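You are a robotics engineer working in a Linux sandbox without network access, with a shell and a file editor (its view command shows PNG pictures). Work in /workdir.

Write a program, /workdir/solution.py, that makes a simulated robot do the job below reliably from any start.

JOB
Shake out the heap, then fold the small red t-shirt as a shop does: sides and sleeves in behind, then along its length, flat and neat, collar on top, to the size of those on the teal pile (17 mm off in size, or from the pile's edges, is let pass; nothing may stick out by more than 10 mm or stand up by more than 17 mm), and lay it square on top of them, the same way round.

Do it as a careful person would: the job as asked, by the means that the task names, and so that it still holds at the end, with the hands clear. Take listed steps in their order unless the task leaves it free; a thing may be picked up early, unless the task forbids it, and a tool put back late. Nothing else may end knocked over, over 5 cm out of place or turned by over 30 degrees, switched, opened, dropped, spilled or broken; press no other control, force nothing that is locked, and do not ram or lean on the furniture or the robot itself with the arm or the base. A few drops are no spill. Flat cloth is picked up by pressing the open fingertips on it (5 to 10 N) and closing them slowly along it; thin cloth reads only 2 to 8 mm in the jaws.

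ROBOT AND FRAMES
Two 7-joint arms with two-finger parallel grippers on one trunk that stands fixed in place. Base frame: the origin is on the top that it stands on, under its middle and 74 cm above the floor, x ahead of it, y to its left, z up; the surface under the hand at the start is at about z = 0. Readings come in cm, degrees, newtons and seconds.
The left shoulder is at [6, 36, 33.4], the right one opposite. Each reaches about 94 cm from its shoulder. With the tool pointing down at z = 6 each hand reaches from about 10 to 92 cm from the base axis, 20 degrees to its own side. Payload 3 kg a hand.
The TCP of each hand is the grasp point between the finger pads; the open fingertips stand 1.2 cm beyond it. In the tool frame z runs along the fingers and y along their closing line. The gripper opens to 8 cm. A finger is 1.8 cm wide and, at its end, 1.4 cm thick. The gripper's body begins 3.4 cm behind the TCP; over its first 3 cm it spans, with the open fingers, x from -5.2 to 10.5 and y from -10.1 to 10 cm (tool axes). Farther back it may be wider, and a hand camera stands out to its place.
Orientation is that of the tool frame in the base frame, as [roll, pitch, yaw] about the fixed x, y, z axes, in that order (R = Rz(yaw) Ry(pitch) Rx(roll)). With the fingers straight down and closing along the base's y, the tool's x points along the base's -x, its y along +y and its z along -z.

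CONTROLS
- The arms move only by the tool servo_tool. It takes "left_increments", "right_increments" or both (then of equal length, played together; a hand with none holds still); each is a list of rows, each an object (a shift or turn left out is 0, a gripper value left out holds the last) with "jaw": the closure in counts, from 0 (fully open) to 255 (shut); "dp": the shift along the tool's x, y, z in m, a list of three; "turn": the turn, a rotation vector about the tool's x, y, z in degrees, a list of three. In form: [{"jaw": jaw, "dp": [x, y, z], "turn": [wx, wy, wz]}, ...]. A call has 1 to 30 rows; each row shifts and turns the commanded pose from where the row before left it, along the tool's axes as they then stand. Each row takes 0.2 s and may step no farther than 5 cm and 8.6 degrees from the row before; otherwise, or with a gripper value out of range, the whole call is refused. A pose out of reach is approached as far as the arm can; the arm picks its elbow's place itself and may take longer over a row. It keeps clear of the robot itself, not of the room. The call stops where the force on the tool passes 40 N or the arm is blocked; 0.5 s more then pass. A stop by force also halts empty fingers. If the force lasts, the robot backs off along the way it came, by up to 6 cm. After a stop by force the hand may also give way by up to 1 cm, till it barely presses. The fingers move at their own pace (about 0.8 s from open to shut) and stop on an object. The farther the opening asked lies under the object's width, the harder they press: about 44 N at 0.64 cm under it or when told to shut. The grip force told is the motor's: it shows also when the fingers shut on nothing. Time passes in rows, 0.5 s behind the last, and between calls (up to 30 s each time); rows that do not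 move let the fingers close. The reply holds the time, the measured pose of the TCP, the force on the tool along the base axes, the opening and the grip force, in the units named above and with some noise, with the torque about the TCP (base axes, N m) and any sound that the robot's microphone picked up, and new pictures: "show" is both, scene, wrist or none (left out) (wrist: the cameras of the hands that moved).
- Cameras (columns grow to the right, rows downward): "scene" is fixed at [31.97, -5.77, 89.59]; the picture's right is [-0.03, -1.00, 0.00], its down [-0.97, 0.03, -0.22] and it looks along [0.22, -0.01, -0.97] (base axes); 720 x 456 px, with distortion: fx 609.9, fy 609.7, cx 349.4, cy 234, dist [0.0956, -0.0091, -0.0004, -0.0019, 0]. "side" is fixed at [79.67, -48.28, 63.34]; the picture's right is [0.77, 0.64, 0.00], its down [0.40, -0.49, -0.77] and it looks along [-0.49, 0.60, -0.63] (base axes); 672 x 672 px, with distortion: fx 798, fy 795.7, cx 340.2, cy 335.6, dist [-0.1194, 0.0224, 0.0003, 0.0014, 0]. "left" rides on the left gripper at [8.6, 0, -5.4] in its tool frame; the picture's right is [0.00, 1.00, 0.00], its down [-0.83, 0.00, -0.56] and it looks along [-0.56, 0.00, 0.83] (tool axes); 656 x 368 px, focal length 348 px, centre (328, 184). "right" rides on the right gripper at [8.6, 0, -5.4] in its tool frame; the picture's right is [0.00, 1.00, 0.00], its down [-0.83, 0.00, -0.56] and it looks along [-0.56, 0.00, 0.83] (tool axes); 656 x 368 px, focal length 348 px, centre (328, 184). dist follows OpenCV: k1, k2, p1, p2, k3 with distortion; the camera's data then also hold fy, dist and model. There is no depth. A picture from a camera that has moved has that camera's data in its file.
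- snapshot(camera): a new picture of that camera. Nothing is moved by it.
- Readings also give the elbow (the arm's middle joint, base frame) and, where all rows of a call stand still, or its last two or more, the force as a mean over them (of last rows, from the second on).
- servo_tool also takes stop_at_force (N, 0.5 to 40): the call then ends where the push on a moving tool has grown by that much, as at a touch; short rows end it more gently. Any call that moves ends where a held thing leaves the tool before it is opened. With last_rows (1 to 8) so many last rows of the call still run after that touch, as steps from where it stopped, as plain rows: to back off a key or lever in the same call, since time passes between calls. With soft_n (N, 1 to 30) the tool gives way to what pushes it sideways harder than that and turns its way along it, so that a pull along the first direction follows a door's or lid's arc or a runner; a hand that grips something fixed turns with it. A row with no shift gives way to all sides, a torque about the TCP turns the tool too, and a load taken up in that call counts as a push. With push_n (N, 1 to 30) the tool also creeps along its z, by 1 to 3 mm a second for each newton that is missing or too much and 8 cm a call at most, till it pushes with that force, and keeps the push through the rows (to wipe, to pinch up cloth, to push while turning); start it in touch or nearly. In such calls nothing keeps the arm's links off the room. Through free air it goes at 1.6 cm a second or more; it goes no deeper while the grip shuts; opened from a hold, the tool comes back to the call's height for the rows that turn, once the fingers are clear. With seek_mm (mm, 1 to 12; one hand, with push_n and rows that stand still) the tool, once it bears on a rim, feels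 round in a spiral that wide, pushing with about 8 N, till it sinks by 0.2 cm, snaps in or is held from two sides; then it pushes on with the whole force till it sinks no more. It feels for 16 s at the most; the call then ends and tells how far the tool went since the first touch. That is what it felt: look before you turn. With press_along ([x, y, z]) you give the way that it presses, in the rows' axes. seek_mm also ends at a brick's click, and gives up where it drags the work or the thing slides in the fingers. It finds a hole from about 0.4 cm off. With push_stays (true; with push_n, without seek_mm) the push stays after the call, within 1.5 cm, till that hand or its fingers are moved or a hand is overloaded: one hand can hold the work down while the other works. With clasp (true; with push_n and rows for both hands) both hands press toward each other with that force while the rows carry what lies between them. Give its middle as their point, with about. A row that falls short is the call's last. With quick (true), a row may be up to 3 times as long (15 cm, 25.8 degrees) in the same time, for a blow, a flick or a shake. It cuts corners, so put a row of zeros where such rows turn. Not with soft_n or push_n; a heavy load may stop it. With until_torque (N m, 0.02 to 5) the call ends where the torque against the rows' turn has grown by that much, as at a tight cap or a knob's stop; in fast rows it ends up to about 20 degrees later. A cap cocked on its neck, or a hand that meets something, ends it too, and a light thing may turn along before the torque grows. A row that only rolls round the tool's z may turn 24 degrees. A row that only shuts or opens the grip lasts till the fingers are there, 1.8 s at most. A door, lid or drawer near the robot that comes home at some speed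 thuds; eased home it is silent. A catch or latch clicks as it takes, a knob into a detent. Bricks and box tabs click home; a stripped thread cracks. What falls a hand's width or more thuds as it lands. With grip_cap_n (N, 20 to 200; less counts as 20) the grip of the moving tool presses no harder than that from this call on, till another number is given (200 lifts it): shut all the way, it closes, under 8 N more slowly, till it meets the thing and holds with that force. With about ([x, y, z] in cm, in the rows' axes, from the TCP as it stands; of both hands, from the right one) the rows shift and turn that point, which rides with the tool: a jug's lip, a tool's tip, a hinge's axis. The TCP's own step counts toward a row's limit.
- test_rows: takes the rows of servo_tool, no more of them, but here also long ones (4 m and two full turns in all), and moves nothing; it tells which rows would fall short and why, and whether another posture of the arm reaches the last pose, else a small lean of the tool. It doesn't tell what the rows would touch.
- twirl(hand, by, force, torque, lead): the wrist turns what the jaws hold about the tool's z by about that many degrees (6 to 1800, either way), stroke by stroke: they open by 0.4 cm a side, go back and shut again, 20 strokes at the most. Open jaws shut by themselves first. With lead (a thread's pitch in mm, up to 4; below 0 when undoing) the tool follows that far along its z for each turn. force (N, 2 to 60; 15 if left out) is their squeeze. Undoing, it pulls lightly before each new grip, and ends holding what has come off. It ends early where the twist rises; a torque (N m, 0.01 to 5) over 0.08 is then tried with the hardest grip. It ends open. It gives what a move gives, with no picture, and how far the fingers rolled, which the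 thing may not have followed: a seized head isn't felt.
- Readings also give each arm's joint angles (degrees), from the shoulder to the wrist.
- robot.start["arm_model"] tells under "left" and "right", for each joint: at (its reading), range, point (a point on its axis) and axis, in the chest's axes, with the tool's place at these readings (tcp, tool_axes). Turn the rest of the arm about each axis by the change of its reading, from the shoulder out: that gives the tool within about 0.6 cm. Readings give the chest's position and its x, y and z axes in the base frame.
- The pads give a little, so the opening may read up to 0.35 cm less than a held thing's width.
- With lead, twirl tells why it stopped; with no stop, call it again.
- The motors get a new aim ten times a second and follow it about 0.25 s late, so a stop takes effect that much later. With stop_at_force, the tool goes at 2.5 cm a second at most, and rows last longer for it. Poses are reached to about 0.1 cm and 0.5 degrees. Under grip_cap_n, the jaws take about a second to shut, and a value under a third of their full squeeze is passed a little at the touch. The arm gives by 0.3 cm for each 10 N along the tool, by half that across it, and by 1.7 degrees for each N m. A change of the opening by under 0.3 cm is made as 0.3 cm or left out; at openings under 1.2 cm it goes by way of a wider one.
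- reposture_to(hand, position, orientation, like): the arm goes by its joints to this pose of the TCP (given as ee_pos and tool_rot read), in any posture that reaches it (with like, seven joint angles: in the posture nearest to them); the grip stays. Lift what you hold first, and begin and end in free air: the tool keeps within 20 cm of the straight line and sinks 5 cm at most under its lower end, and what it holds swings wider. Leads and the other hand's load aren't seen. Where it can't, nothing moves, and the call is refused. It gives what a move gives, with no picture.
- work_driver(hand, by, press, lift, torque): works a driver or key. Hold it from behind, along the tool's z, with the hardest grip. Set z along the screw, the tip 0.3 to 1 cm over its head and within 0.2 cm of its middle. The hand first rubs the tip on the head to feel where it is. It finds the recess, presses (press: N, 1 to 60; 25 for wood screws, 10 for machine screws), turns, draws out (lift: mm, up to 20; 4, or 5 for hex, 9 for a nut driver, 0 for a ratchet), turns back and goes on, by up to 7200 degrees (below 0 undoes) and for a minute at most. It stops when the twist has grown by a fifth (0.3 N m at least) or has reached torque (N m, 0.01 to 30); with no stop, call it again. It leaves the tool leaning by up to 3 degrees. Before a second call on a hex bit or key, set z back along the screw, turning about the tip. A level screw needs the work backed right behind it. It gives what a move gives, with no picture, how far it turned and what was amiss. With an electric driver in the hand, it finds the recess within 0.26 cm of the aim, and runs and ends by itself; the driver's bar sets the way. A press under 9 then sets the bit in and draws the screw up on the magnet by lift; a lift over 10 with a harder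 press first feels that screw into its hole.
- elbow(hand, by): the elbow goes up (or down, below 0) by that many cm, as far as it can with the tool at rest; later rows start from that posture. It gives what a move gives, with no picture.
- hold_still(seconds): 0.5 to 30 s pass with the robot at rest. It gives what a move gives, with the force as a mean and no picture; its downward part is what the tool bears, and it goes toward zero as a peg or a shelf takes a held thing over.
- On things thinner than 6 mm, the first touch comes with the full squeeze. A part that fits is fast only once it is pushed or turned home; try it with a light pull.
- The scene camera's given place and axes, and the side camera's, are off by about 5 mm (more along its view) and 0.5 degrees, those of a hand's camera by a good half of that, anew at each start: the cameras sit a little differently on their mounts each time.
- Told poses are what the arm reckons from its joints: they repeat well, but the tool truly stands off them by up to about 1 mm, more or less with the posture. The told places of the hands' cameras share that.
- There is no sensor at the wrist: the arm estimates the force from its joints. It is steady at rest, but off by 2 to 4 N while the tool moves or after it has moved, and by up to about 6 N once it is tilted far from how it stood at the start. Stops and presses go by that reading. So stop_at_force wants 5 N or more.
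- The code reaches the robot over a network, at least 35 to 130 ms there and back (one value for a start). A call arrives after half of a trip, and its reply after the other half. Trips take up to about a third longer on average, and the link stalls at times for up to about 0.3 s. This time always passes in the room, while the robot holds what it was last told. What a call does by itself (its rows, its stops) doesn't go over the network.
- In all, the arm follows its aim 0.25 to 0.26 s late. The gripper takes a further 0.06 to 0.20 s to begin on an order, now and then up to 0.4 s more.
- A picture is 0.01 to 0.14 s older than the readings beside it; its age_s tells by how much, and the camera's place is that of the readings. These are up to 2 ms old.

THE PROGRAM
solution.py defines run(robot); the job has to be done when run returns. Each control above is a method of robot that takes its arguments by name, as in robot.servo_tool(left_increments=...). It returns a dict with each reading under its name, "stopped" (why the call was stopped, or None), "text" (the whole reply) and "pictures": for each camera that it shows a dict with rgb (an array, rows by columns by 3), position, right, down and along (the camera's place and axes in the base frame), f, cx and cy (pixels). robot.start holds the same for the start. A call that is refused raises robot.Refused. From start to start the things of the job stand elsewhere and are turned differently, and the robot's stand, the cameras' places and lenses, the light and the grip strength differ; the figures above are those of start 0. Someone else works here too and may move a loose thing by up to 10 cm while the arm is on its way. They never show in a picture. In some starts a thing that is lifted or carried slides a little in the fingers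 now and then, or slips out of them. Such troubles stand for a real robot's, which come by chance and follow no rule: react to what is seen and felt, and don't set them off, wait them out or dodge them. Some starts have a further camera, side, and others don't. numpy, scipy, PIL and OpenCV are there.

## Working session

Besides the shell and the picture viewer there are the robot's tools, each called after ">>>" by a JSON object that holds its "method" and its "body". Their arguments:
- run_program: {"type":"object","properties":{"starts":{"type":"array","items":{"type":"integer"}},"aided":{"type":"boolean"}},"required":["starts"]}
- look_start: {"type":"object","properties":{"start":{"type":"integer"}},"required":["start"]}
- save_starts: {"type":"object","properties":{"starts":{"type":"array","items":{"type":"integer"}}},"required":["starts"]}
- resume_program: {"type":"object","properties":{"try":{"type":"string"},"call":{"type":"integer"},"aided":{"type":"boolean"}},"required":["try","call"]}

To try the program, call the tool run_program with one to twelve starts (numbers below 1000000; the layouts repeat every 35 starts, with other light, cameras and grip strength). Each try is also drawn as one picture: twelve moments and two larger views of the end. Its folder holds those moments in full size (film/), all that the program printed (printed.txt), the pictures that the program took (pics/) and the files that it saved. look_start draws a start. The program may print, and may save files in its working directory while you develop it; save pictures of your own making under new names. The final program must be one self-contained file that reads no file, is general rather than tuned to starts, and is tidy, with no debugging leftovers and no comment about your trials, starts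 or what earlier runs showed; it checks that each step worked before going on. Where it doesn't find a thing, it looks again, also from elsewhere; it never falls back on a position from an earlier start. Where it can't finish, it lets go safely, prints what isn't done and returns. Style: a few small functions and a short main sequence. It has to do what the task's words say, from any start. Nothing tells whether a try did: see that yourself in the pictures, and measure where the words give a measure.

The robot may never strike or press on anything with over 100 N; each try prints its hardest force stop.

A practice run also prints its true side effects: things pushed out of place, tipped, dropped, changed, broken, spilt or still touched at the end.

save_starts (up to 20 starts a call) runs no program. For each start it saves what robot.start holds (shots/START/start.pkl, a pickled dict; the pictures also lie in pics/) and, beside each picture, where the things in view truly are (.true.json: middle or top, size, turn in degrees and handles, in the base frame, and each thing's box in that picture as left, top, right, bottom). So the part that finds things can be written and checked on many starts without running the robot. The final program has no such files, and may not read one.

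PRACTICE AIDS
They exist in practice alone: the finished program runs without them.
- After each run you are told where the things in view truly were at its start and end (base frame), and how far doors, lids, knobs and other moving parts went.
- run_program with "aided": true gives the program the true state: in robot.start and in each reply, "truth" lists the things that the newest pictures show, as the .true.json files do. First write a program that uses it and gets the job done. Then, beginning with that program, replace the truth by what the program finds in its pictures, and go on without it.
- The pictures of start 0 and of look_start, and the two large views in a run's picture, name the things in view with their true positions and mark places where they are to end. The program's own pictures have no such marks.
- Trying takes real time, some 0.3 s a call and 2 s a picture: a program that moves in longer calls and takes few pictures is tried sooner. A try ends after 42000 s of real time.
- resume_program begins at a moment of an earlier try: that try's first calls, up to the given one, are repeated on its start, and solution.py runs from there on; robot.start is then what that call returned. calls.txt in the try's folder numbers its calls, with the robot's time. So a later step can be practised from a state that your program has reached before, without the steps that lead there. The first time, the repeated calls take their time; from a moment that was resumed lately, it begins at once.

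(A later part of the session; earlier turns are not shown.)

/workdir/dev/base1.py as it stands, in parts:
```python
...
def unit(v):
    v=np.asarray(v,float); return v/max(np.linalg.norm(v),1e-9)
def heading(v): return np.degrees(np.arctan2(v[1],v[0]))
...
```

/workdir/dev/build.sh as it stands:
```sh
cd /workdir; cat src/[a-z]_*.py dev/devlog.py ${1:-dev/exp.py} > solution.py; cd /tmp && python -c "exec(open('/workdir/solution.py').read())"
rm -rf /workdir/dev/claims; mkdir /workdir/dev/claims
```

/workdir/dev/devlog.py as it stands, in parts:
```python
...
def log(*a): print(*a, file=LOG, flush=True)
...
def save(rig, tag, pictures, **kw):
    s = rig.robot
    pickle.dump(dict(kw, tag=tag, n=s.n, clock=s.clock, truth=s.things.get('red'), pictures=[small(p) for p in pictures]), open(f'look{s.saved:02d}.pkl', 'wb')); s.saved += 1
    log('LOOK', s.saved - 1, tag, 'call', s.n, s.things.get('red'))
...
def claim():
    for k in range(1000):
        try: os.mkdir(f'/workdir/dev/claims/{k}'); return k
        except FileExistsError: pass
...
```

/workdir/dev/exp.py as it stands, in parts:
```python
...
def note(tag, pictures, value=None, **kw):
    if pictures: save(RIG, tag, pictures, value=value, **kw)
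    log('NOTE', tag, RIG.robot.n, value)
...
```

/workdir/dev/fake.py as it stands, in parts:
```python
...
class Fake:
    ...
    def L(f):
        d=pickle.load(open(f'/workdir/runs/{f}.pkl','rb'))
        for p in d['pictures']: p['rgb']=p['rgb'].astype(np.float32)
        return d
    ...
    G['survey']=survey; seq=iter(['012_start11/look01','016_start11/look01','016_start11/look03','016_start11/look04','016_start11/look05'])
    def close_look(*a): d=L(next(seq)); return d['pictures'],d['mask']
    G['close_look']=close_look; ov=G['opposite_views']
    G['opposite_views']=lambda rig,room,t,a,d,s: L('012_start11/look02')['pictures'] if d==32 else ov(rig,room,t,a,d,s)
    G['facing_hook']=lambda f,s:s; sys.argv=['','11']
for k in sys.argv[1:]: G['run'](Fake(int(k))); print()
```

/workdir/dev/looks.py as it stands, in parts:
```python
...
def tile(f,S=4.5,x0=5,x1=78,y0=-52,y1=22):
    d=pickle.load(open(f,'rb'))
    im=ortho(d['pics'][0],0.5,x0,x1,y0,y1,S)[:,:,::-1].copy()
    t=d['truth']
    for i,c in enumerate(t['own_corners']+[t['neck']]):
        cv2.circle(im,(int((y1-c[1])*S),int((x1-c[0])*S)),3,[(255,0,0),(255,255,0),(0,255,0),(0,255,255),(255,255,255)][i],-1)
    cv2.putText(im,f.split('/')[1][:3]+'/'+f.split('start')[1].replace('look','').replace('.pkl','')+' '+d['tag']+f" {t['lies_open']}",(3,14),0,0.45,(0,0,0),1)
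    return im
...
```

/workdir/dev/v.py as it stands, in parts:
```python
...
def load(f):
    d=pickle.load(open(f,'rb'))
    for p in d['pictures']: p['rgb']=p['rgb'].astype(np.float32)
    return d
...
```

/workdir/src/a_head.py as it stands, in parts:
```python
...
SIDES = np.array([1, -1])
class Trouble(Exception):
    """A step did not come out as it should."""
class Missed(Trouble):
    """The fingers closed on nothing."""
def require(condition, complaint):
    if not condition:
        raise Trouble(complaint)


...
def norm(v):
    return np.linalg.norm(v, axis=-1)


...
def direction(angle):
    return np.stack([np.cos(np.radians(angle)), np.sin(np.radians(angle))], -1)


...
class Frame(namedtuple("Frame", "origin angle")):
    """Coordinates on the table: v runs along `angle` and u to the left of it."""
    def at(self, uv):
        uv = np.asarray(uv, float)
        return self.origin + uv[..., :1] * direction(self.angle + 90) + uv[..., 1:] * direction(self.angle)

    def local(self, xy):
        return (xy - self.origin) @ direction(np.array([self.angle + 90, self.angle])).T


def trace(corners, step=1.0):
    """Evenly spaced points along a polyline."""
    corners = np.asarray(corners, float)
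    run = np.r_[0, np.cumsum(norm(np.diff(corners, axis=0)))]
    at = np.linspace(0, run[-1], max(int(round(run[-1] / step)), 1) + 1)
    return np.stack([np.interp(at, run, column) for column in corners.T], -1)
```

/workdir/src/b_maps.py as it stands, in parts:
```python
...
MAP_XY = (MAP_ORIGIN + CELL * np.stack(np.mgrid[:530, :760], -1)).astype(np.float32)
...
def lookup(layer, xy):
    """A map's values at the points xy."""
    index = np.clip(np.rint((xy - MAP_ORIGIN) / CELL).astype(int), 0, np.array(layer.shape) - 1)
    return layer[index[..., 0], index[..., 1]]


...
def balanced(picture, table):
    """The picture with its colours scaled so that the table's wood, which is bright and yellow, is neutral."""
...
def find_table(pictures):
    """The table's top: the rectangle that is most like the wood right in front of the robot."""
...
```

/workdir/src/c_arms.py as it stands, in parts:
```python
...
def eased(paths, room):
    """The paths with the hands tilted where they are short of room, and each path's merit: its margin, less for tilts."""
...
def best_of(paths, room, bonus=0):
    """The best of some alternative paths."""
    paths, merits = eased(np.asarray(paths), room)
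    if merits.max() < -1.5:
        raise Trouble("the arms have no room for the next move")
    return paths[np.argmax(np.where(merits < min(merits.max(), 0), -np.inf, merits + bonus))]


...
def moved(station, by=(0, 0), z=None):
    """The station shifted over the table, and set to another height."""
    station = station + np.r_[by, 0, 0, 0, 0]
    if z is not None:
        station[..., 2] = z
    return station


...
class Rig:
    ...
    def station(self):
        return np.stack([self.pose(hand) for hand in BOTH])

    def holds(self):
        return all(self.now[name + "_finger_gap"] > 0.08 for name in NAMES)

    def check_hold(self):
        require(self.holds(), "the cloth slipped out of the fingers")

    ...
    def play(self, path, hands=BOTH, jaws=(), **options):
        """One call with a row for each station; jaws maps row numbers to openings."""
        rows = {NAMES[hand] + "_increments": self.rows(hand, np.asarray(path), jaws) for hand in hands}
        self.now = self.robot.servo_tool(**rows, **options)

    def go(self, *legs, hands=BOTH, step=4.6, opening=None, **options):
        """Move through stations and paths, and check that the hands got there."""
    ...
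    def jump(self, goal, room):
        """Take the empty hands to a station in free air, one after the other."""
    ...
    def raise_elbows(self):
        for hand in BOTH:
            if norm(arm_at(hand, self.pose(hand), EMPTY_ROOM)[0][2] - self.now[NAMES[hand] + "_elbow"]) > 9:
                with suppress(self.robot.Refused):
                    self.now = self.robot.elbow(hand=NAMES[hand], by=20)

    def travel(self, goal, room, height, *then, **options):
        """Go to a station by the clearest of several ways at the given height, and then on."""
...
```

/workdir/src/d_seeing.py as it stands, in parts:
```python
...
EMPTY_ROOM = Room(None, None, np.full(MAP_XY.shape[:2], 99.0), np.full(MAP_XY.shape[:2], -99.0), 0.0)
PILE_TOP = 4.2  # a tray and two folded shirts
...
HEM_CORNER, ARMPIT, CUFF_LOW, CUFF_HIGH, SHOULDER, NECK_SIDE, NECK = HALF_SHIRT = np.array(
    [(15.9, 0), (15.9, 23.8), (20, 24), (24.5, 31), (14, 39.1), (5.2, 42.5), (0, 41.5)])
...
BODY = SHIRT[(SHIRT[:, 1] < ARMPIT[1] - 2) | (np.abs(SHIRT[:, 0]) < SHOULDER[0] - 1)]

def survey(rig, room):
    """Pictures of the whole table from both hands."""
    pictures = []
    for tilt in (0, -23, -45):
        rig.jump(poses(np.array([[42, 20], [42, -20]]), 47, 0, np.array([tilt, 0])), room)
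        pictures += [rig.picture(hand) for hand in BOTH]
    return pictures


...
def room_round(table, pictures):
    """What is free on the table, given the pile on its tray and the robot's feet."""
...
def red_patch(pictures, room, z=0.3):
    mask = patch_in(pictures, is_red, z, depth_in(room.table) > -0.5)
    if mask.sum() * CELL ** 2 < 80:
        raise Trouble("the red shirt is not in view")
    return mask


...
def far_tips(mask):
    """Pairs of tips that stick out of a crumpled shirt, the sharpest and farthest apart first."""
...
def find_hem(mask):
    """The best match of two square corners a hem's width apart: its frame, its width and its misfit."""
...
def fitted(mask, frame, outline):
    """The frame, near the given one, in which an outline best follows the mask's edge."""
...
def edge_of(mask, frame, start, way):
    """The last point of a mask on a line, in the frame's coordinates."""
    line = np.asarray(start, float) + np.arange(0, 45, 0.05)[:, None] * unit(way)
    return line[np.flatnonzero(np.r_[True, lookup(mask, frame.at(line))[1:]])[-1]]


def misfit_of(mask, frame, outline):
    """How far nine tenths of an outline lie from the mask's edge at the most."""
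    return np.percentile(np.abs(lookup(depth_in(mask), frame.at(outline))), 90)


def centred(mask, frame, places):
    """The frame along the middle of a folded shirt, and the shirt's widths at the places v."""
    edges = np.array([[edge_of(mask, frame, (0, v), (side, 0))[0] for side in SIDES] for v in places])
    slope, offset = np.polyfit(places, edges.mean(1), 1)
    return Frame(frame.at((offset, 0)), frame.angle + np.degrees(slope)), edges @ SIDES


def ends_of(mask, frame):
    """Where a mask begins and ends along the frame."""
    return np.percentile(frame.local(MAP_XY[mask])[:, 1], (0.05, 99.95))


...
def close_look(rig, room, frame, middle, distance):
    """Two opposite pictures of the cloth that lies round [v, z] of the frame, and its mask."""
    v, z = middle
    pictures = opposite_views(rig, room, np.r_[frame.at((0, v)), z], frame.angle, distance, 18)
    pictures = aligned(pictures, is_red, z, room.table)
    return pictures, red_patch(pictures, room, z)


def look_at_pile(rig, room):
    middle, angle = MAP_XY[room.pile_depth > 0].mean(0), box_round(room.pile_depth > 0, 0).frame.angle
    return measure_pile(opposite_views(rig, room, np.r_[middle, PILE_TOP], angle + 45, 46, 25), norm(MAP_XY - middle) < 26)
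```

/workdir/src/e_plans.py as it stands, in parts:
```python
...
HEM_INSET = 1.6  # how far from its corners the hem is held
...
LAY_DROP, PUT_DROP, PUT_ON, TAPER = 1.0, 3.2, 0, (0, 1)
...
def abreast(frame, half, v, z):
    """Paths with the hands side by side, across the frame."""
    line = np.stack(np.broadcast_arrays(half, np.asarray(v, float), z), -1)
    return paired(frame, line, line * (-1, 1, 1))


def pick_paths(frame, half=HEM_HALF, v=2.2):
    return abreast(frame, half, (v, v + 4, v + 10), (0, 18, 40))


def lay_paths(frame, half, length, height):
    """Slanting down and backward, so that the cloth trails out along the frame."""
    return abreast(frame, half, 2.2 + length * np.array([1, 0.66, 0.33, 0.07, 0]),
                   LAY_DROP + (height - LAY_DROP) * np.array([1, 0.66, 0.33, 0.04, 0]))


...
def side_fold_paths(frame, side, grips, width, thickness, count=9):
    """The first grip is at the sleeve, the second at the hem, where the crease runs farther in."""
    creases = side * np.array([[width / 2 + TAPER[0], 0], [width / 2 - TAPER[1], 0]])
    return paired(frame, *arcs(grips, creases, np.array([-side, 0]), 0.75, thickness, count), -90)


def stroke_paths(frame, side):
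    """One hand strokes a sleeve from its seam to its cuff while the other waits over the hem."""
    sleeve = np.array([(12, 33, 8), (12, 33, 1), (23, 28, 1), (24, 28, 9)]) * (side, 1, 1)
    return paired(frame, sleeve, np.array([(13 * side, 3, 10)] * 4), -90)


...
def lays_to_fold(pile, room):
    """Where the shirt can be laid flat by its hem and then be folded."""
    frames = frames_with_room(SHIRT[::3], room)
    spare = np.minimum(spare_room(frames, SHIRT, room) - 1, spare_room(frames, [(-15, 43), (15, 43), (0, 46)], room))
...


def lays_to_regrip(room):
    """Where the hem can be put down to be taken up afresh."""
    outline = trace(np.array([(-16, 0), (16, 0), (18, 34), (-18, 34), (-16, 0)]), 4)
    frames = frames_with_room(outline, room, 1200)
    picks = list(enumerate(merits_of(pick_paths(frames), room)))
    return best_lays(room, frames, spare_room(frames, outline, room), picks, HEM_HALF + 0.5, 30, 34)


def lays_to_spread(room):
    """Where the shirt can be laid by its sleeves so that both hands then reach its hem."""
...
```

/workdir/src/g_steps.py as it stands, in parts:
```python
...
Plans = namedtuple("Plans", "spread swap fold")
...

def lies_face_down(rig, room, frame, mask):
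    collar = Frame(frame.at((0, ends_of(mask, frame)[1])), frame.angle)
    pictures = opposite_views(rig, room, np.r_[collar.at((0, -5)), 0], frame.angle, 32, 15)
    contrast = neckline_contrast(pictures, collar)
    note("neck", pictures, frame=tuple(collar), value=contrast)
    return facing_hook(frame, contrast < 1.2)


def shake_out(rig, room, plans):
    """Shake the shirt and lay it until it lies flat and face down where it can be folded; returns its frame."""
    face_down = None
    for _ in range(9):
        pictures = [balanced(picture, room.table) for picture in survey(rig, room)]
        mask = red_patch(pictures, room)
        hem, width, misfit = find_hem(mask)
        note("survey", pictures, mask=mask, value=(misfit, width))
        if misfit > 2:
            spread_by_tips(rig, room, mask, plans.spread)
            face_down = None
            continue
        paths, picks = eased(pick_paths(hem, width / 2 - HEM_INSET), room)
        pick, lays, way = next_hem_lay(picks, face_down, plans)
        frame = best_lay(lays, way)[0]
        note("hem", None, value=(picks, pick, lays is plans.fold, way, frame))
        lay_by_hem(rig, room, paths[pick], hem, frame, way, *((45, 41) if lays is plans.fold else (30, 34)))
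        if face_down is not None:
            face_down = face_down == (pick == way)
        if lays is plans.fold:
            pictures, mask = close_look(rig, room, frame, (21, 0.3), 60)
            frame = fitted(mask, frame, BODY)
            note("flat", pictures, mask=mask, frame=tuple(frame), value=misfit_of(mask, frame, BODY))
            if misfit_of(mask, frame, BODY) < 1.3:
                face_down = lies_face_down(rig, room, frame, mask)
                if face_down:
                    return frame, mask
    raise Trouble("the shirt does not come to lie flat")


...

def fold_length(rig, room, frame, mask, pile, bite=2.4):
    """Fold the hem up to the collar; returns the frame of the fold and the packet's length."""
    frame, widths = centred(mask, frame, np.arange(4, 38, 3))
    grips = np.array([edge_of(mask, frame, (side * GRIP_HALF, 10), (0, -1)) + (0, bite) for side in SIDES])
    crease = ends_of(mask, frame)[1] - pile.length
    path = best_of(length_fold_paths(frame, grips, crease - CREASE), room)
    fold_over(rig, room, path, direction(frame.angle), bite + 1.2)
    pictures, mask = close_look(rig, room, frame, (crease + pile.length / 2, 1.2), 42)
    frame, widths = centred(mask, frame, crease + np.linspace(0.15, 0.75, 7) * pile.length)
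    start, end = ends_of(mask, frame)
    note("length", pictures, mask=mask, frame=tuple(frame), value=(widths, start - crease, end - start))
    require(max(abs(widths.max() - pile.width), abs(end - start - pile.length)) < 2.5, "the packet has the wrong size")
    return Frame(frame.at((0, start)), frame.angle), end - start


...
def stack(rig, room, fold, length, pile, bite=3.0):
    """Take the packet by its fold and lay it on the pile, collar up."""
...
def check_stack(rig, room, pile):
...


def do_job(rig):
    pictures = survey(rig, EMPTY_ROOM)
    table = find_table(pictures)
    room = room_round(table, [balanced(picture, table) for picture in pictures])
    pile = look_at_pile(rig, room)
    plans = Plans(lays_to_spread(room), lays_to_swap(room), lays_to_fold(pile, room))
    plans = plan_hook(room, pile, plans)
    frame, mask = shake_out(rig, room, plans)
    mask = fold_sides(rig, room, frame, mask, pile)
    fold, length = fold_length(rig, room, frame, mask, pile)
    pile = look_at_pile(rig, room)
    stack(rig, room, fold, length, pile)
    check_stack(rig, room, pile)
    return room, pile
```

```bash
cd /workdir; cat > src/f_hands.py <<'E'


# ---------------------------------------------------------------- handling cloth

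def approach(rig, room, station, opening):
    """Bring the empty hands down to a station from above."""
    above, apart = moved(station, z=station[:, 2] + 15), station[:, :2] - station[::-1, :2]
    above[:, :2] += np.clip(30 - norm(apart), 0, 4)[:, None] * unit(apart)
    rig.jump(eased(above[None], room)[0][0], room)
    rig.go(moved(station, z=station[:, 2] + 3), station, opening=opening)


def pinch(rig, room, station, opening, toward, top=0.0, clear=1.0):
    """Press the open fingertips on the cloth and close them along it, so that they meet at the station.

    While they close, the hands shift by half the opening times `toward`: one finger then stands still.
    The full squeeze waits until they are off the table, against which it would wedge the cloth.
    """
    approach(rig, room, moved(station, -opening / 2 * toward, top + clear), opening)
    waits = int(2 + 2.5 * clear)
    shut = np.r_[np.zeros(waits), np.linspace(0, 1, 7)[1:], 1, 1, 1]
    here = rig.station()
    rig.play([moved(here, k * opening / 2 * toward) for k in shut], BOTH,
             {row: opening * (1 - shut[row]) for row in range(waits, waits + 6)}, push_n=7, grip_cap_n=22)
    here = rig.station()
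    rig.go(moved(here, z=here[:, 2] + 0.8))
    rig.play([rig.station()], BOTH, {0: 0}, grip_cap_n=200)
    if not rig.holds():
        raise Missed("the fingers did not get hold of the cloth")


def let_go(rig, way, sweep, opening=2.4):
    """Open the fingers the way that the cloth is to fall, sweep on to lay its edge over, and rise."""
    here = rig.station()
    steps = [(k * opening / 2, 0) for k in (0.33, 0.67, 1)]
    steps += [(opening / 2 + k * sweep, z) for k, z in ((0.3, 0), (0.65, 0), (1, 0.2), (1.3, 1.5), (1.3, 5), (1.3, 8))]
    rig.play([moved(here, shift * way, here[:, 2] + z) for shift, z in steps], BOTH,
             {row: opening * (row + 1) / 3 for row in range(3)})


def shake_and_lay(rig, room, lay, sweep):
    """Pull the hanging shirt taut between the hands, shake it, and lay it down."""
    half = min(norm(np.diff(rig.station()[:, :2], axis=0))[0] / 2, lay.half - 1)
    spots = [abreast(lay.frame, np.r_[half, [lay.half] * 3], v + np.array([0, 0, -5, 5]), 47)[lay.way]
             for v in lay.length * np.array([0.9, 0.65, 0.4])]
    slack, taut = best_of(spots, room, (0.4, 0.2, 0))[:2]
    rig.travel(slack, room, 47)
    rig.raise_elbows()
    rig.go(taut, step=0.5, stop_at_force=5)
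    rig.check_hold()
    here = rig.station()
    flick = np.r_[5 * direction(lay.frame.angle), 2, 0, 0, 0]
    half = norm(np.diff(here[:, :2], axis=0))[0] / 2 - (0.5 if rig.now["stopped"] else 0.1)
    here[:, :2] = here[:, :2].mean(0) + half * unit(here[:, :2] - here[:, :2].mean(0))
    rig.play([here + k * flick for k in (0, 1, -1, 1, -1, 0, 0, 0)], quick=True)
    rig.check_hold()
    rig.go(eased(lay_paths(lay.frame, half, lay.length, lay.height)[lay.way], room)[0], step=3.5)
    rig.check_hold()
    let_go(rig, -direction(lay.frame.angle), sweep, 4)


def spread_by_tips(rig, room, mask, lay):
    """Take the shirt by two far tips, which lets its hem fall free."""
    paths, bonus = [], []
    for (a, b), worth in zip(*far_tips(mask)):
        paths += list(pick_paths(Frame((a + b) / 2, heading(a - b) - 90), norm(a - b) / 2 - 1.6, 0))
        bonus += [2 * worth] * 2
    path = best_of(paths, room, np.array(bonus))
    pinch(rig, room, path[0], 3.5, np.array([0.1, 0]), clear=3)
    rig.go(path[1:])
    shake_and_lay(rig, room, lay, 0)


def lay_by_hem(rig, room, hem, path, way, lay):
    pinch(rig, room, path[0], 3.2, direction(hem.angle))
    rig.go(path[1:])
    shake_and_lay(rig, room, lay, HEM_SWEEP * (way != lay.way))


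HEM_SWEEP, FOLD_SWEEP, THICK = 2, 2, 1.5


def fold_over(rig, room, path, way, opening):
    """Pinch the cloth at the start of a path, carry it over and lay it down."""
    pinch(rig, room, path[0], opening, way)
    rig.go(path[1:-1], step=1.6)
    rig.check_hold()
    let_go(rig, way, FOLD_SWEEP)


def stroke(rig, room, paths):
    path = best_of(paths, room)
    approach(rig, room, path[0], 0)
    rig.go(path[1:], step=1.3)


def pat(rig, room, frame, half, places, z):
    """Press the cloth flat on both sides at the places v."""
    path = best_of(abreast(frame, np.repeat(half, 3), np.repeat(places, 3), z + np.tile((3.5, 0, 3.5), len(places))), room)
    approach(rig, room, path[0], 2)
    for down, up in zip(path[1::3], path[2::3]):
        rig.go(moved(down, z=z + 3.5), down, step=1.2)
        rig.go(up)
E
python - <<'E'
s=open('/workdir/src/g_steps.py').read()
a=s.index('Plans = '); b=s.index('def lies_face_down')
s=s[:a]+'''Plans = namedtuple("Plans", "spread regrip fold")


def promise(lay, plans):
    """The merit of a lay together with the last one, which has to turn the shirt over so that its sleeves fall outward."""
    return min(lay.merit, plans.fold[1 - lay.next_way].merit) + 0.05 * lay.merit


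def next_hem_lay(picks, face_down, plans):
    """The way to pick the hem and the lay to put it down; changing the way turns the shirt over."""
    options = [(min(picks[1 - lay.way] + 1, lay.merit) + 0.6, 1 - lay.way, lay) for lay in plans.fold if not face_down]
    options += [(min(picks[way] + 1, promise(lay, plans)), way, lay) for lay in plans.regrip for way in BOTH
                if face_down in (None, way != lay.way)]
    return max(options, key=lambda option: option[0] + 0.01 * option[2].merit)[1:]


'''+s[b:]
a=s.index('def shake_out'); b=s.index('def fold_length')
s=s[:a]+'''def look_at_spread(rig, room, frame):
    """The frame and mask of the shirt that was just laid, and the sides whose sleeves are not out; None if it is askew."""
    pictures, mask = close_look(rig, room, frame, (23, 0.3), 62)
    frame = fitted(mask, frame, BODY)
    fills = [lookup(mask, frame.at(CUFF * (side, 1))).mean() for side in SIDES]
    note("flat", pictures, mask=mask, frame=tuple(frame), value=(misfit_of(mask, frame, BODY), fills))
    return frame, mask, list(SIDES[np.less(fills, 0.5)]) if misfit_of(mask, frame, BODY) < 1.2 else None


def shake_out(rig, room, plans):
    """Shake the shirt and lay it until it lies flat and face down where it can be folded; returns its frame."""
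    face_down = None
    for _ in range(ROUNDS):
        pictures = [balanced(picture, room.table) for picture in survey(rig, room)]
        mask = red_patch(pictures, room)
        hem, width, misfit = find_hem(mask)
        note("survey", pictures, mask=mask, value=(misfit, width))
        if misfit > 2:
            spread_by_tips(rig, room, mask, max(plans.spread, key=lambda lay: promise(lay, plans)))
            face_down = None
            continue
        paths, picks = eased(pick_paths(hem, width / 2 - HEM_INSET), room)
        way, lay = next_hem_lay(picks, face_down, plans)
        note("hem", None, value=(picks, way, lay.way, lay.next_way, lay.frame))
        lay_by_hem(rig, room, hem, paths[way], way, lay)
        if face_down is not None:
            face_down = face_down == (way == lay.way)
        if lay.next_way is None:
            frame, mask, short = look_at_spread(rig, room, lay.frame)
            if short is not None:
                face_down = lies_face_down(rig, room, frame, mask)
            for _ in range(2):
                if short and face_down:
                    for side in short:
                        stroke(rig, room, stroke_paths(frame, side))
                    frame, mask, short = look_at_spread(rig, room, frame)
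            if short is not None and face_down:
                return frame, mask
    raise Trouble("the shirt does not come to lie flat")


ROUNDS = 6


def fold_side(rig, room, frame, mask, side, width, bite):
    """Fold one side and its sleeve in over the back."""
    cuff = max((edge_of(mask, frame, (0, v), (side, 0)) for v in (28, 29, 30, 31)), key=lambda point: side * point[0])
    hem = edge_of(mask, frame, (side * 12, 10), (0, -1))[1]
    corner = edge_of(mask, frame, (0, hem + 2.5), (side, 0))
    grips = np.array([cuff - (side * (bite + 0.4), 0), corner - (side * bite, 1.1)])
    thickness = THICK + np.array([0.6 * (side < 0), 0])  # the second sleeve comes to lie on the first
    path = best_of(side_fold_paths(frame, side, grips, width, thickness[:, None, None]), room)
    fold_over(rig, room, path, direction(frame.angle - 90 * side), bite + 1.2)


def fold_sides(rig, room, frame, mask, pile):
    for side in SIDES:
        fold_side(rig, room, frame, mask, side, pile.width, 2.2)
        pictures, mask = close_look(rig, room, frame, (21, 0.5), 60)
        edges = np.array([edge_of(mask, frame, (0, v), (side, 0))[0] for v in (4, 12, 20, 28, 36)])
        note("side", pictures, mask=mask, frame=tuple(frame), value=edges)
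        require(np.abs(side * edges - pile.width / 2).max() < 3.5, "a side is not folded in straight")
    return mask


'''+s[b:]
s=s.replace("lays_to_swap","lays_to_regrip")
open('/workdir/src/g_steps.py','w').write(s)
s=open('/workdir/src/d_seeing.py').read()
s=s.replace('''

def survey(''','''CUFF = trace([CUFF_LOW, CUFF_HIGH], 0.5)[4:-2] - (1.2, 0)


def survey(''',1).replace(")]\nCUFF",")]\nCUFF")
open('/workdir/src/d_seeing.py','w').write(s)
E
sed -n 10,20p src/d_seeing.py; cat > dev/t18.py <<'E'
exec(open('/workdir/dev/v.py').read().split("if __name__")[0])
for f in sorted(glob.glob('runs/017_*/look02.pkl')):
    d=load(f); fr=Frame(*d['frame']); m=d['mask']; uv=fr.local(MAP_XY[m])
    print(f[5:-11],[round(float(lookup(m, fr.at(CUFF*(s,1))).mean()),2) for s in SIDES],[round(float((uv[:,0]*s>17.5).sum()*.04)) for s in SIDES],[round(float((uv@unit((s,-0.45))).max()),1) if 0 else round(float((uv[uv[:,1]>18]@unit((s,-0.1))).max()),1) for s in SIDES],fr.local(np.array(d['truth']['own_corners'])[2:,:2]).ravel())
E
python dev/t18.py
```

```text
# Half the outline of a flat t-shirt of this cut, from the hem's middle round to the neck.
HEM_CORNER, ARMPIT, CUFF_LOW, CUFF_HIGH, SHOULDER, NECK_SIDE, NECK = HALF_SHIRT = np.array(
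    [(15.9, 0), (15.9, 23.8), (20, 24), (24.5, 31), (14, 39.1), (5.2, 42.5), (0, 41.5)])
MIRROR = np.array([-1, 1])
SHIRT = trace(np.vstack([HALF_SHIRT, HALF_SHIRT[::-1] * MIRROR, HEM_CORNER]))
BODY = SHIRT[(SHIRT[:, 1] < ARMPIT[1] - 2) | (np.abs(SHIRT[:, 0]) < SHOULDER[0] - 1)]
CUFF = trace([CUFF_LOW, CUFF_HIGH], 0.5)[4:-2] - (1.2, 0)


def survey(rig, room):
    """Pictures of the whole table from both hands."""
017_start0 [0.0, 0.0] [23, 24] [17.3, 17.4] [ 18.4  31.5 -15.8  33. ]
017_start1 [0.0, 0.0] [24, 9] [18.1, 15.6] [ 16.5  29.9 -15.5  31.5]
017_start16 [0.0, 0.25] [14, 49] [16.3, 20.5] [-23.   33.4  16.3  36.1]
017_start18 [1.0, 0.0] [54, 14] [21.3, 16.7] [ 23.7  32.3 -17.3  36.2]
017_start24 [0.0, 0.0] [41, 46] [19.7, 20.5] [ 22.5  32.5 -23.3  33.8]
017_start25 [0.0, 0.0] [23, 27] [18.2, 17.5] [ 18.4  29.8 -17.1  31.3]
017_start29 [0.0, 0.67] [22, 39] [17.5, 19.0] [ 18.   30.9 -18.   30.4]
017_start3 [0.33, 0.08] [32, 27] [18.0, 18.6] [-16.8  30.7  14.9  32.8]
017_start30 [0.0, 0.58] [32, 36] [19.2, 18.6] [ 21.3  30.8 -16.7  31.5]
017_start5 [1.0, 0.67] [56, 51] [21.5, 20.5] [ 24.1  33.3 -23.3  33.8]
017_start7 [0.92, 0.0] [54, 17] [21.1, 17.1] [ 23.8  34.2 -17.9  37. ]
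```

```bash
cd /workdir; python - <<'E'
s=open('/workdir/src/d_seeing.py').read()
s=s.replace("CUFF = trace([CUFF_LOW, CUFF_HIGH], 0.5)[4:-2] - (1.2, 0)\n","").replace("(20, 24), (24.5, 31)","(20, 25), (24, 33)")
s=s.replace('''def misfit_of(''','''def cuff_of(mask, frame, side):
    """The outermost point of a sleeve."""
    return max((edge_of(mask, frame, (0, v), (side, 0)) for v in range(29, 35)), key=lambda point: side * point[0])


def misfit_of(''')
open('/workdir/src/d_seeing.py','w').write(s)
s=open('/workdir/src/g_steps.py').read()
s=s.replace('''    fills = [lookup(mask, frame.at(CUFF * (side, 1))).mean() for side in SIDES]
''','''    spans = [side * cuff_of(mask, frame, side)[0] for side in SIDES]
''').replace("BODY), fills))","BODY), spans))").replace("np.less(fills, 0.5)","np.less(spans, CUFF_HIGH[0] - 2)")
s=s.replace('''    cuff = max((edge_of(mask, frame, (0, v), (side, 0)) for v in (28, 29, 30, 31)), key=lambda point: side * point[0])
''','').replace("cuff - (side * (bite + 0.4), 0)","cuff_of(mask, frame, side) - (side * (bite + 0.6), 1)")
open('/workdir/src/g_steps.py','w').write(s)
E
cat > dev/hooks.py <<'E'
RIG = None
def fmt(v):
    if isinstance(v, (list, tuple, np.ndarray)): return '[' + ' '.join(fmt(x) for x in v) + ']'
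    return ('%.2f' % v).rstrip('0').rstrip('.') if isinstance(v, (float, np.floating)) else str(v)
def note(tag, pictures, value=None, **kw):
    if pictures: save(RIG, tag, pictures, value=value, **kw)
    log('NOTE', tag, RIG.robot.n, fmt(value), 'top', (RIG.robot.things.get('red') or {}).get('top_z') if pictures else '')
def truth_down(frame):
    c = frame.local(np.array(RIG.robot.things['red']['own_corners'])[:, :2]); return bool(c[0, 0] < c[1, 0])
def facing_hook(frame, said):
    if 'red' in RIG.robot.things and said != truth_down(frame): log('NOTE FACING WRONG'); return not said
    return said
def plan_hook(room, pile, plans):
    pickle.dump(dict(room=tuple(room), pile=(tuple(pile.frame), pile.width, pile.length)), open('room.pkl', 'wb'))
    log('PILE', fmt(pile)); log('PLAN', fmt([l[:4] for p in plans for l in p])); return plans
E
cat > dev/e19.py <<'E'
def experiment(rig):
    global RIG, PUT_DROP, TAPER
    RIG = rig; k = claim()
    TAPER = ((0, 1.0), (0.1, 1.8))[k % 2]; PATS = k // 2 % 2; PUT_DROP = (3.0, 3.8)[k // 4 % 2]
    log('NOTE PARAMS', TAPER, PATS, PUT_DROP)
    pictures = survey(rig, EMPTY_ROOM)
    table = find_table(pictures)
    room = room_round(table, [balanced(picture, table) for picture in pictures])
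    pile = look_at_pile(rig, room)
    plans = plan_hook(room, pile, Plans(lays_to_spread(room), lays_to_regrip(room), lays_to_fold(pile, room)))
    frame, mask = shake_out(rig, room, plans)
    mask = fold_sides(rig, room, frame, mask, pile)
    if PATS:
        frame = centred(mask, frame, np.arange(4, 38, 3))[0]; places = np.arange(3, 38, 5.5)
        pat(rig, room, frame, centred(mask, frame, places)[1] / 2 - 1.3, places, 1.0)
        pictures, mask = close_look(rig, room, frame, (21, 0.5), 60)
        note("sidepat", pictures, mask=mask, frame=tuple(frame), value=centred(mask, frame, places)[1])
    fold, length = fold_length(rig, room, frame, mask, pile)
    if PATS:
        places = np.arange(2, 19, 4)
        pat(rig, room, fold, [7] * len(places), places, 1.6)
        pictures, mask = close_look(rig, room, fold, (11, 1.2), 42)
        start, end = ends_of(mask, fold); fold, length = Frame(fold.at((0, start)), fold.angle), end - start
        note("lengthpat", pictures, mask=mask, frame=(fold.at((0, -20.5)), fold.angle), value=(start, length))
    pile = look_at_pile(rig, room)
    stack(rig, room, fold, length, pile)
    check_stack(rig, room, pile)
    places = np.arange(-9, 8, 4)
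    pat(rig, room, pile.frame, [7] * len(places), places, PILE_TOP + 1.5)
    check_stack(rig, room, pile)
E
cat dev/build.sh; sed -i 's#dev/devlog.py#dev/devlog.py dev/hooks.py#' dev/build.sh; sh dev/build.sh dev/e19.py; python - <<'E'
s=open('/workdir/dev/fake.py').read()
s=s.replace("""    def close_look(*a): d=L(next(seq)); return d['pictures'],d['mask']
""","""    def close_look(*a):
        fr=sys._getframe(1); n=fr.f_code.co_name
        f={'look_at_spread':'012_start11/look01','fold_length':'016_start11/look04','check_stack':'016_start11/look05'}.get(n) or ('016_start11/look04' if a[4]<50 else '016_start11/look01' if fr.f_locals.get('side')==1 else '016_start11/look03')
        d=L(f); return d['pictures'],d['mask']
""")
open('/workdir/dev/fake.py','w').write(s)
E
rm -rf dev/claims/*; mkdir dev/claims/0 dev/claims/1; time python dev/fake.py all; grep -E '^(NOTE|TROU)' /tmp/log.txt | cut -c1-150; rm -rf dev/claims/*
```

```text
cd /workdir; cat src/[a-z]_*.py dev/devlog.py ${1:-dev/exp.py} > solution.py; cd /tmp && python -c "exec(open('/workdir/solution.py').read())"
rm -rf /workdir/dev/claims; mkdir /workdir/dev/claims
TROUBLE 166 the shirt does not come to lie flat

NOTE PARAMS (0, 1.0) 1 3.0
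NOTE survey 29 [2.9 24.53] top 10.1
NOTE survey 54 [1.3 30.36] top 10.1
NOTE hem 54 [[2.03 -2.43] 0 1 1 [[52.5 -7.5] -150]] top 
NOTE survey 79 [1.3 30.36] top 10.1
NOTE hem 79 [[2.03 -2.43] 0 1 1 [[52.5 -7.5] -150]] top 
NOTE survey 104 [1.3 30.36] top 10.1
NOTE hem 104 [[2.03 -2.43] 0 1 1 [[52.5 -7.5] -150]] top 
NOTE survey 129 [1.3 30.36] top 10.1
NOTE hem 129 [[2.03 -2.43] 0 1 1 [[52.5 -7.5] -150]] top 
NOTE survey 154 [1.3 30.36] top 10.1
NOTE hem 154 [[2.03 -2.43] 0 1 1 [[52.5 -7.5] -150]] top 
TROUBLE the shirt does not come to lie flat clock: 0.0
real	0m17.516s
user	0m17.598s
sys	0m0.184s
```

```bash
cd /workdir; sed -i "s/    G\['facing_hook'\]=lambda f,s:s;/    G['next_hem_lay']=lambda p,f,plans:(0,plans.fold[0]._replace(frame=G['Frame'](*L('012_start11\/look01')['frame']))); G['facing_hook']=lambda f,s:s;/" dev/fake.py; mkdir dev/claims/0 dev/claims/1; python dev/fake.py all; grep -E '^(NOTE|TROU)' /tmp/log.txt | cut -c1-150; rm -rf dev/claims/*
```

```text
NOTE PARAMS (0, 1.0) 1 3.0
NOTE survey 29 [2.9 24.53] top 10.1
NOTE survey 54 [1.3 30.36] top 10.1
NOTE hem 54 [[2.03 -2.43] 0 0 None [[22.5 5] -30]] top 
NOTE flat 67 [0.5 [20.45 20.15]] top 10.1
NOTE neck 67 0.55 top 10.1
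NOTE flat 77 [0.5 [20.45 20.15]] top 10.1
NOTE flat 87 [0.5 [20.45 20.15]] top 10.1
NOTE side 96 [8.55 8.55 8.55 8.3 8.75] top 10.1
NOTE side 105 [-9.85 -9.7 -9.15 -8.65 -8.25] top 10.1
NOTE sidepat 123 [18.1 18.3 18.2 17.75 17.2 16.85 16.75] top 10.1
NOTE length 132 [[18.35 18.35 18.35 18.1 18.15 17.9 18.05] 1.81 22.25] top 10.1
NOTE lengthpat 146 [-0 22.25] top 10.1
NOTE pile 162 [-0.45 0.75 2.12 0.04] top 10.1
NOTE pile 175 [-0.45 0.75 2.12 0.04] top 10.1
```

>>> {"method": "run_program", "body": {"starts": [35,36,37,40,42,43,46,49,52,59,61,63], "aided": true}}

```text
start 35: the program ran to its end; ended at 344 s after 151 calls; force stops 0; side effects: none; picture: runs/019_start35/film.png
truly, at the start (base frame, cm): small red t-shirt middle [55.9, -9.7, 3.1], its own corners (two of the hem, then the upper outer ends) [[59.1, -8.6, 0.8], [56.6, -7.9, 0.1], [50.1, -1.1, 0.1], [58.6, -19.7, 0.2]], the middle of its top edge [51.5, -11.4, 0.2], 21% lying open; folded teal t-shirt middle [54.7, 26.7, 3.6], turned 68.0 degrees; folded teal t-shirt middle [53.8, 26.4, 1.5], turned 65.0 degrees; t-shirt tray middle [54.1, 26.5, 0.5], turned 66.0 degrees
truly, at the end (base frame, cm): small red t-shirt middle [36.0, -9.5, 0.8], its own corners (two of the hem, then the upper outer ends) [[16.0, 0.8, 1.1], [18.4, 3.7, 1.7], [42.6, -19.3, 0.6], [47.2, -12.4, 2.2]], the middle of its top edge [52.3, -21.2, 0.2], 54% lying open; folded teal t-shirt middle [53.8, 26.4, 1.5], turned 65.0 degrees; t-shirt tray middle [54.1, 26.5, 0.5], turned 66.0 degrees; folded teal t-shirt middle [54.7, 26.7, 3.6], turned 68.0 degrees
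TROUBLE 151 a move was cut short: out of reach

start 36: the program ran to its end; ended at 313 s after 146 calls; force stops 1, the hardest at 53 N; side effects: none; picture: runs/019_start36/film.png
truly, at the start (base frame, cm): small red t-shirt middle [56.5, -6.6, 3.1], its own corners (two of the hem, then the upper outer ends) [[59.4, -4.7, 0.8], [56.7, -4.7, 0.1], [48.8, 0.4, 0.1], [61.6, -15.6, 0.2]], the middle of its top edge [52.7, -9.3, 0.2], 21% lying open; folded teal t-shirt middle [48.5, 34.9, 3.6], turned 112.0 degrees; folded teal t-shirt middle [47.7, 33.6, 1.5], turned 110.0 degrees; t-shirt tray middle [48.2, 34.3, 0.5], turned 111.0 degrees
truly, at the end (base frame, cm): small red t-shirt middle [39.5, -10.1, 0.7], its own corners (two of the hem, then the upper outer ends) [[21.1, 0.8, 2.6], [21.5, 0.9, 1.7], [48.9, -18.5, 1.4], [50.6, -12.8, 2.3]], the middle of its top edge [56.7, -20.3, 0.2], 53% lying open; folded teal t-shirt middle [47.7, 33.6, 1.5], turned 110.0 degrees; t-shirt tray middle [48.2, 34.3, 0.5], turned 111.0 degrees; folded teal t-shirt middle [48.5, 34.9, 3.6], turned 112.0 degrees
TROUBLE 146 a move was cut short: stopped in row 4 (left hand): the arm was blocked (arm near the other arm); the commanded pose is now the measured one

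start 37: the program ran to its end; ended at 285 s after 139 calls; force stops 0; side effects: none; picture: runs/019_start37/film.png
truly, at the start (base frame, cm): small red t-shirt middle [53.0, -3.0, 3.1], its own corners (two of the hem, then the upper outer ends) [[56.1, -1.6, 0.8], [53.5, -1.1, 0.1], [46.7, 5.3, 0.1], [56.3, -12.8, 0.2]], the middle of its top edge [48.7, -5.0, 0.2], 22% lying open; folded teal t-shirt middle [54.5, 29.7, 3.6], turned 87.0 degrees; folded teal t-shirt middle [53.3, 29.3, 1.5], turned 84.0 degrees; t-shirt tray middle [53.9, 29.3, 0.5], turned 86.0 degrees
truly, at the end (base frame, cm): small red t-shirt middle [39.2, -11.3, 0.7], its own corners (two of the hem, then the upper outer ends) [[20.9, 0.8, 2.0], [20.0, 0.0, 1.2], [45.5, -20.6, 0.8], [50.6, -13.4, 2.3]], the middle of its top edge [56.4, -21.1, 0.2], 50% lying open; folded teal t-shirt middle [54.5, 29.7, 3.6], turned 87.0 degrees; folded teal t-shirt middle [53.3, 29.3, 1.5], turned 84.0 degrees; t-shirt tray middle [53.9, 29.3, 0.5], turned 86.0 degrees
TROUBLE 134 the arms find no way to the next place

start 40: the program ran to its end; ended at 123 s after 64 calls; force stops 0; side effects: none; picture: runs/019_start40/film.png
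truly, at the start (base frame, cm): small red t-shirt middle [55.0, -20.3, 3.1], its own corners (two of the hem, then the upper outer ends) [[58.1, -18.9, 0.8], [55.5, -18.5, 0.1], [48.5, -12.3, 0.1], [58.6, -30.1, 0.2]], the middle of its top edge [50.8, -22.4, 0.2], 21% lying open; folded teal t-shirt middle [60.7, 16.0, 3.6], turned 78.0 degrees; folded teal t-shirt middle [59.6, 15.8, 1.5], turned 76.0 degrees; t-shirt tray middle [60.1, 15.7, 0.5], turned 77.0 degrees
truly, at the end (base frame, cm): small red t-shirt middle [32.7, -22.8, 1.1], its own corners (two of the hem, then the upper outer ends) [[54.7, -27.1, 0.2], [34.9, -3.3, 0.3], [19.1, -15.3, 2.3], [35.3, -36.7, 0.1]], the middle of its top edge [38.1, -19.2, 0.2], 51% lying open
TROUBLE 59 the arms find no way to the next place

start 42: the program ran to its end; ended at 295 s after 131 calls; force stops 1, the hardest at 48 N; side effects: none; picture: runs/019_start42/film.png
truly, at the start (base frame, cm): small red t-shirt middle [52.5, -2.3, 3.1], its own corners (two of the hem, then the upper outer ends) [[55.9, -2.0, 0.8], [53.6, -0.7, 0.1], [49.2, 7.6, 0.1], [52.4, -12.6, 0.2]], the middle of its top edge [47.8, -2.8, 0.2], 22% lying open; folded teal t-shirt middle [53.8, 30.9, 3.6], turned 89.0 degrees; folded teal t-shirt middle [52.6, 30.2, 1.5], turned 86.0 degrees; t-shirt tray middle [53.3, 30.4, 0.5], turned 87.0 degrees
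truly, at the end (base frame, cm): small red t-shirt middle [35.9, -9.5, 0.8], its own corners (two of the hem, then the upper outer ends) [[16.5, 0.2, 1.3], [18.1, 2.6, 1.4], [43.9, -12.2, 1.5], [47.5, -10.1, 2.5]], the middle of its top edge [53.4, -19.5, 0.2], 51% lying open; folded teal t-shirt middle [52.6, 30.2, 1.5], turned 86.0 degrees; t-shirt tray middle [53.3, 30.4, 0.5], turned 87.0 degrees; folded teal t-shirt middle [53.8, 30.9, 3.6], turned 89.0 degrees
TROUBLE 129 a move was cut short: out of reach

start 43: the program ran to its end; ended at 163 s after 87 calls; force stops 0; side effects: none; picture: runs/019_start43/film.png
truly, at the start (base frame, cm): small red t-shirt middle [46.0, -3.9, 3.1], its own corners (two of the hem, then the upper outer ends) [[49.3, -3.6, 0.8], [47.0, -2.3, 0.1], [42.3, 5.8, 0.1], [46.2, -14.3, 0.2]], the middle of its top edge [41.3, -4.6, 0.2], 21% lying open; folded teal t-shirt middle [53.3, 27.8, 3.6], turned 88.0 degrees; folded teal t-shirt middle [52.0, 26.9, 1.5], turned 85.0 degrees; t-shirt tray middle [52.8, 27.4, 0.5], turned 87.0 degrees
truly, at the end (base frame, cm): small red t-shirt middle [36.5, -10.4, 0.4], its own corners (two of the hem, then the upper outer ends) [[9.6, -12.9, 1.3], [25.3, 13.0, 1.0], [53.6, 5.0, 0.7], [38.4, -34.6, 1.3]], the middle of its top edge [54.4, -20.0, 0.2], 94% lying open
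TROUBLE 81 the arms find no way to the next place

start 46: the program ran to its end; ended at 406 s after 182 calls; force stops 0; side effects: child tee is still touched; picture: runs/019_start46/film.png
truly, at the start (base frame, cm): small red t-shirt middle [53.8, -6.5, 3.1], its own corners (two of the hem, then the upper outer ends) [[57.0, -5.3, 0.8], [54.4, -4.7, 0.1], [47.8, 1.9, 0.1], [56.8, -16.4, 0.2]], the middle of its top edge [49.5, -8.4, 0.2], 21% lying open; folded teal t-shirt middle [57.7, 28.2, 3.6], turned 86.0 degrees; folded teal t-shirt middle [56.5, 27.8, 1.5], turned 84.0 degrees; t-shirt tray middle [57.2, 27.8, 0.5], turned 85.0 degrees
truly, at the end (base frame, cm): small red t-shirt middle [44.4, -13.7, 1.1], its own corners (two of the hem, then the upper outer ends) [[51.9, -20.6, 2.2], [53.6, -14.4, 2.4], [46.4, -20.1, 0.7], [47.6, -8.2, 1.6]], the middle of its top edge [55.2, -19.7, 0.2], 26% lying open; folded teal t-shirt middle [56.5, 27.8, 1.5], turned 84.0 degrees; inlet valve body middle [48.5, -7.0, -31.4], turned -97.0 degrees; t-shirt tray middle [57.2, 27.8, 0.5], turned 85.0 degrees; blue pipe middle [53.8, 7.4, -29.7], turned -97.0 degrees; folded teal t-shirt middle [57.7, 28.2, 3.6], turned 86.0 degrees; blue pipe middle [54.3, 11.7, -29.7], turned -97.0 degrees; blue pipe middle [54.9, 16.1, -29.7], turned -97.0 degrees; pipe tray middle [47.8, 14.7, -33.1], turned -97.0 degrees; blue pipe middle [55.4, 20.5, -29.7], turned -97.0 degrees
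TROUBLE 181 a move was cut short: stopped in row 1 (left hand): the arm was blocked (arm near the other arm); the commanded pose is now the measured one

start 49: the program ran to its end; ended at 184 s after 91 calls; force stops 0; side effects: none; picture: runs/019_start49/film.png
truly, at the start (base frame, cm): small red t-shirt middle [50.7, -10.9, 3.1], its own corners (two of the hem, then the upper outer ends) [[54.0, -11.9, 0.8], [52.3, -9.8, 0.1], [51.3, -0.5, 0.1], [46.8, -20.5, 0.2]], the middle of its top edge [46.2, -9.6, 0.2], 21% lying open; folded teal t-shirt middle [58.3, 24.2, 3.6], turned 67.0 degrees; folded teal t-shirt middle [57.4, 24.7, 1.5], turned 64.0 degrees; t-shirt tray middle [57.6, 24.0, 0.5], turned 66.0 degrees
truly, at the end (base frame, cm): small red t-shirt middle [40.4, -13.0, 0.4], its own corners (two of the hem, then the upper outer ends) [[16.2, -16.9, 1.0], [30.6, 10.9, 1.2], [56.3, -1.7, 0.2], [35.6, -35.3, 0.2]], the middle of its top edge [57.4, -23.6, 0.2], 93% lying open
TROUBLE 86 the arms find no way to the next place

start 52: the program ran to its end; ended at 259 s after 123 calls; force stops 0; side effects: none; picture: runs/019_start52/film.png
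truly, at the start (base frame, cm): small red t-shirt middle [55.4, -19.3, 3.1], its own corners (two of the hem, then the upper outer ends) [[58.8, -19.2, 0.8], [56.5, -17.8, 0.1], [52.3, -9.4, 0.1], [55.1, -29.7, 0.2]], the middle of its top edge [50.7, -19.7, 0.2], 21% lying open; folded teal t-shirt middle [60.3, 29.3, 3.6], turned 65.0 degrees; folded teal t-shirt middle [59.4, 29.4, 1.5], turned 63.0 degrees; t-shirt tray middle [59.7, 29.1, 0.5], turned 64.0 degrees
truly, at the end (base frame, cm): small red t-shirt middle [39.1, -8.3, 0.8], its own corners (two of the hem, then the upper outer ends) [[25.2, -24.8, 1.3], [23.0, -22.1, 1.4], [49.1, -3.8, 0.9], [43.2, 2.6, 2.1]], the middle of its top edge [52.6, 6.6, 0.2], 54% lying open
TROUBLE 122 a move was cut short: out of reach

start 59: the program ran to its end; ended at 274 s after 121 calls; force stops 2, the hardest at 61 N; side effects: child tee is still touched; picture: runs/019_start59/film.png
truly, at the start (base frame, cm): small red t-shirt middle [59.2, -15.9, 3.1], its own corners (two of the hem, then the upper outer ends) [[62.5, -15.9, 0.8], [60.4, -14.4, 0.1], [56.8, -5.7, 0.1], [58.1, -26.2, 0.2]], the middle of its top edge [54.4, -15.9, 0.2], 22% lying open; folded teal t-shirt middle [60.7, 20.6, 3.6], turned 97.0 degrees; folded teal t-shirt middle [59.6, 19.8, 1.5], turned 95.0 degrees; t-shirt tray middle [60.3, 20.1, 0.5], turned 96.0 degrees
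truly, at the end (base frame, cm): small red t-shirt middle [47.7, -18.7, 1.9], its own corners (two of the hem, then the upper outer ends) [[52.1, -23.9, 6.9], [53.3, -21.1, 7.8], [47.0, -23.2, 1.5], [52.9, -17.3, 2.9]], the middle of its top edge [57.0, -26.8, 0.2], 27% lying open; folded teal t-shirt middle [59.6, 19.8, 1.5], turned 95.0 degrees; t-shirt tray middle [60.3, 20.1, 0.5], turned 96.0 degrees; folded teal t-shirt middle [60.7, 20.6, 3.6], turned 97.0 degrees
TROUBLE 121 a move was cut short: stopped in row 28 (left hand): the arm was blocked (arm near the other arm); the commanded pose is now the measured one

start 61: the program ran to its end; ended at 431 s after 199 calls; force stops 0; side effects: none; picture: runs/019_start61/film.png
truly, at the start (base frame, cm): small red t-shirt middle [55.9, -14.2, 3.1], its own corners (two of the hem, then the upper outer ends) [[59.2, -14.2, 0.8], [57.1, -12.7, 0.1], [53.4, -4.1, 0.1], [54.9, -24.5, 0.2]], the middle of its top edge [51.1, -14.3, 0.2], 21% lying open; folded teal t-shirt middle [57.7, 21.9, 3.6], turned 105.0 degrees; folded teal t-shirt middle [56.9, 21.3, 1.5], turned 103.0 degrees; t-shirt tray middle [57.3, 21.3, 0.5], turned 104.0 degrees
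truly, at the end (base frame, cm): small red t-shirt middle [58.6, 22.7, 5.8], its own corners (two of the hem, then the upper outer ends) [[54.5, 15.6, 5.7], [50.2, 27.9, 5.3], [52.7, 18.1, 5.3], [52.9, 24.9, 5.2]], the middle of its top edge [45.8, 19.4, 4.3], 33% lying open; folded teal t-shirt middle [57.7, 21.9, 3.6], turned 105.0 degrees; folded teal t-shirt middle [56.9, 21.3, 1.5], turned 103.0 degrees; t-shirt tray middle [57.3, 21.3, 0.5], turned 104.0 degrees

start 63: the program ran to its end; ended at 288 s after 128 calls; force stops 0; side effects: none; picture: runs/019_start63/film.png
truly, at the start (base frame, cm): small red t-shirt middle [59.1, -11.7, 3.1], its own corners (two of the hem, then the upper outer ends) [[61.4, -9.2, 0.8], [58.8, -9.8, 0.1], [49.9, -6.7, 0.1], [66.1, -19.3, 0.2]], the middle of its top edge [56.0, -15.2, 0.2], 21% lying open; folded teal t-shirt middle [49.7, 34.3, 3.6], turned 93.0 degrees; folded teal t-shirt middle [48.7, 34.5, 1.5], turned 90.0 degrees; t-shirt tray middle [49.2, 33.8, 0.5], turned 91.0 degrees
truly, at the end (base frame, cm): small red t-shirt middle [39.0, -9.7, 0.9], its own corners (two of the hem, then the upper outer ends) [[20.1, 0.8, 0.9], [21.3, 2.6, 2.4], [49.4, -13.1, 1.6], [49.8, -11.6, 2.5]], the middle of its top edge [56.5, -18.9, 0.2], 51% lying open; folded teal t-shirt middle [48.7, 34.5, 1.5], turned 90.0 degrees; t-shirt tray middle [49.2, 33.8, 0.5], turned 91.0 degrees; folded teal t-shirt middle [49.7, 34.3, 3.6], turned 93.0 degrees
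TROUBLE 128 a move was cut short: stopped in row 4 (left hand): the arm was blocked (arm near the other arm); the commanded pose is now the measured one
```

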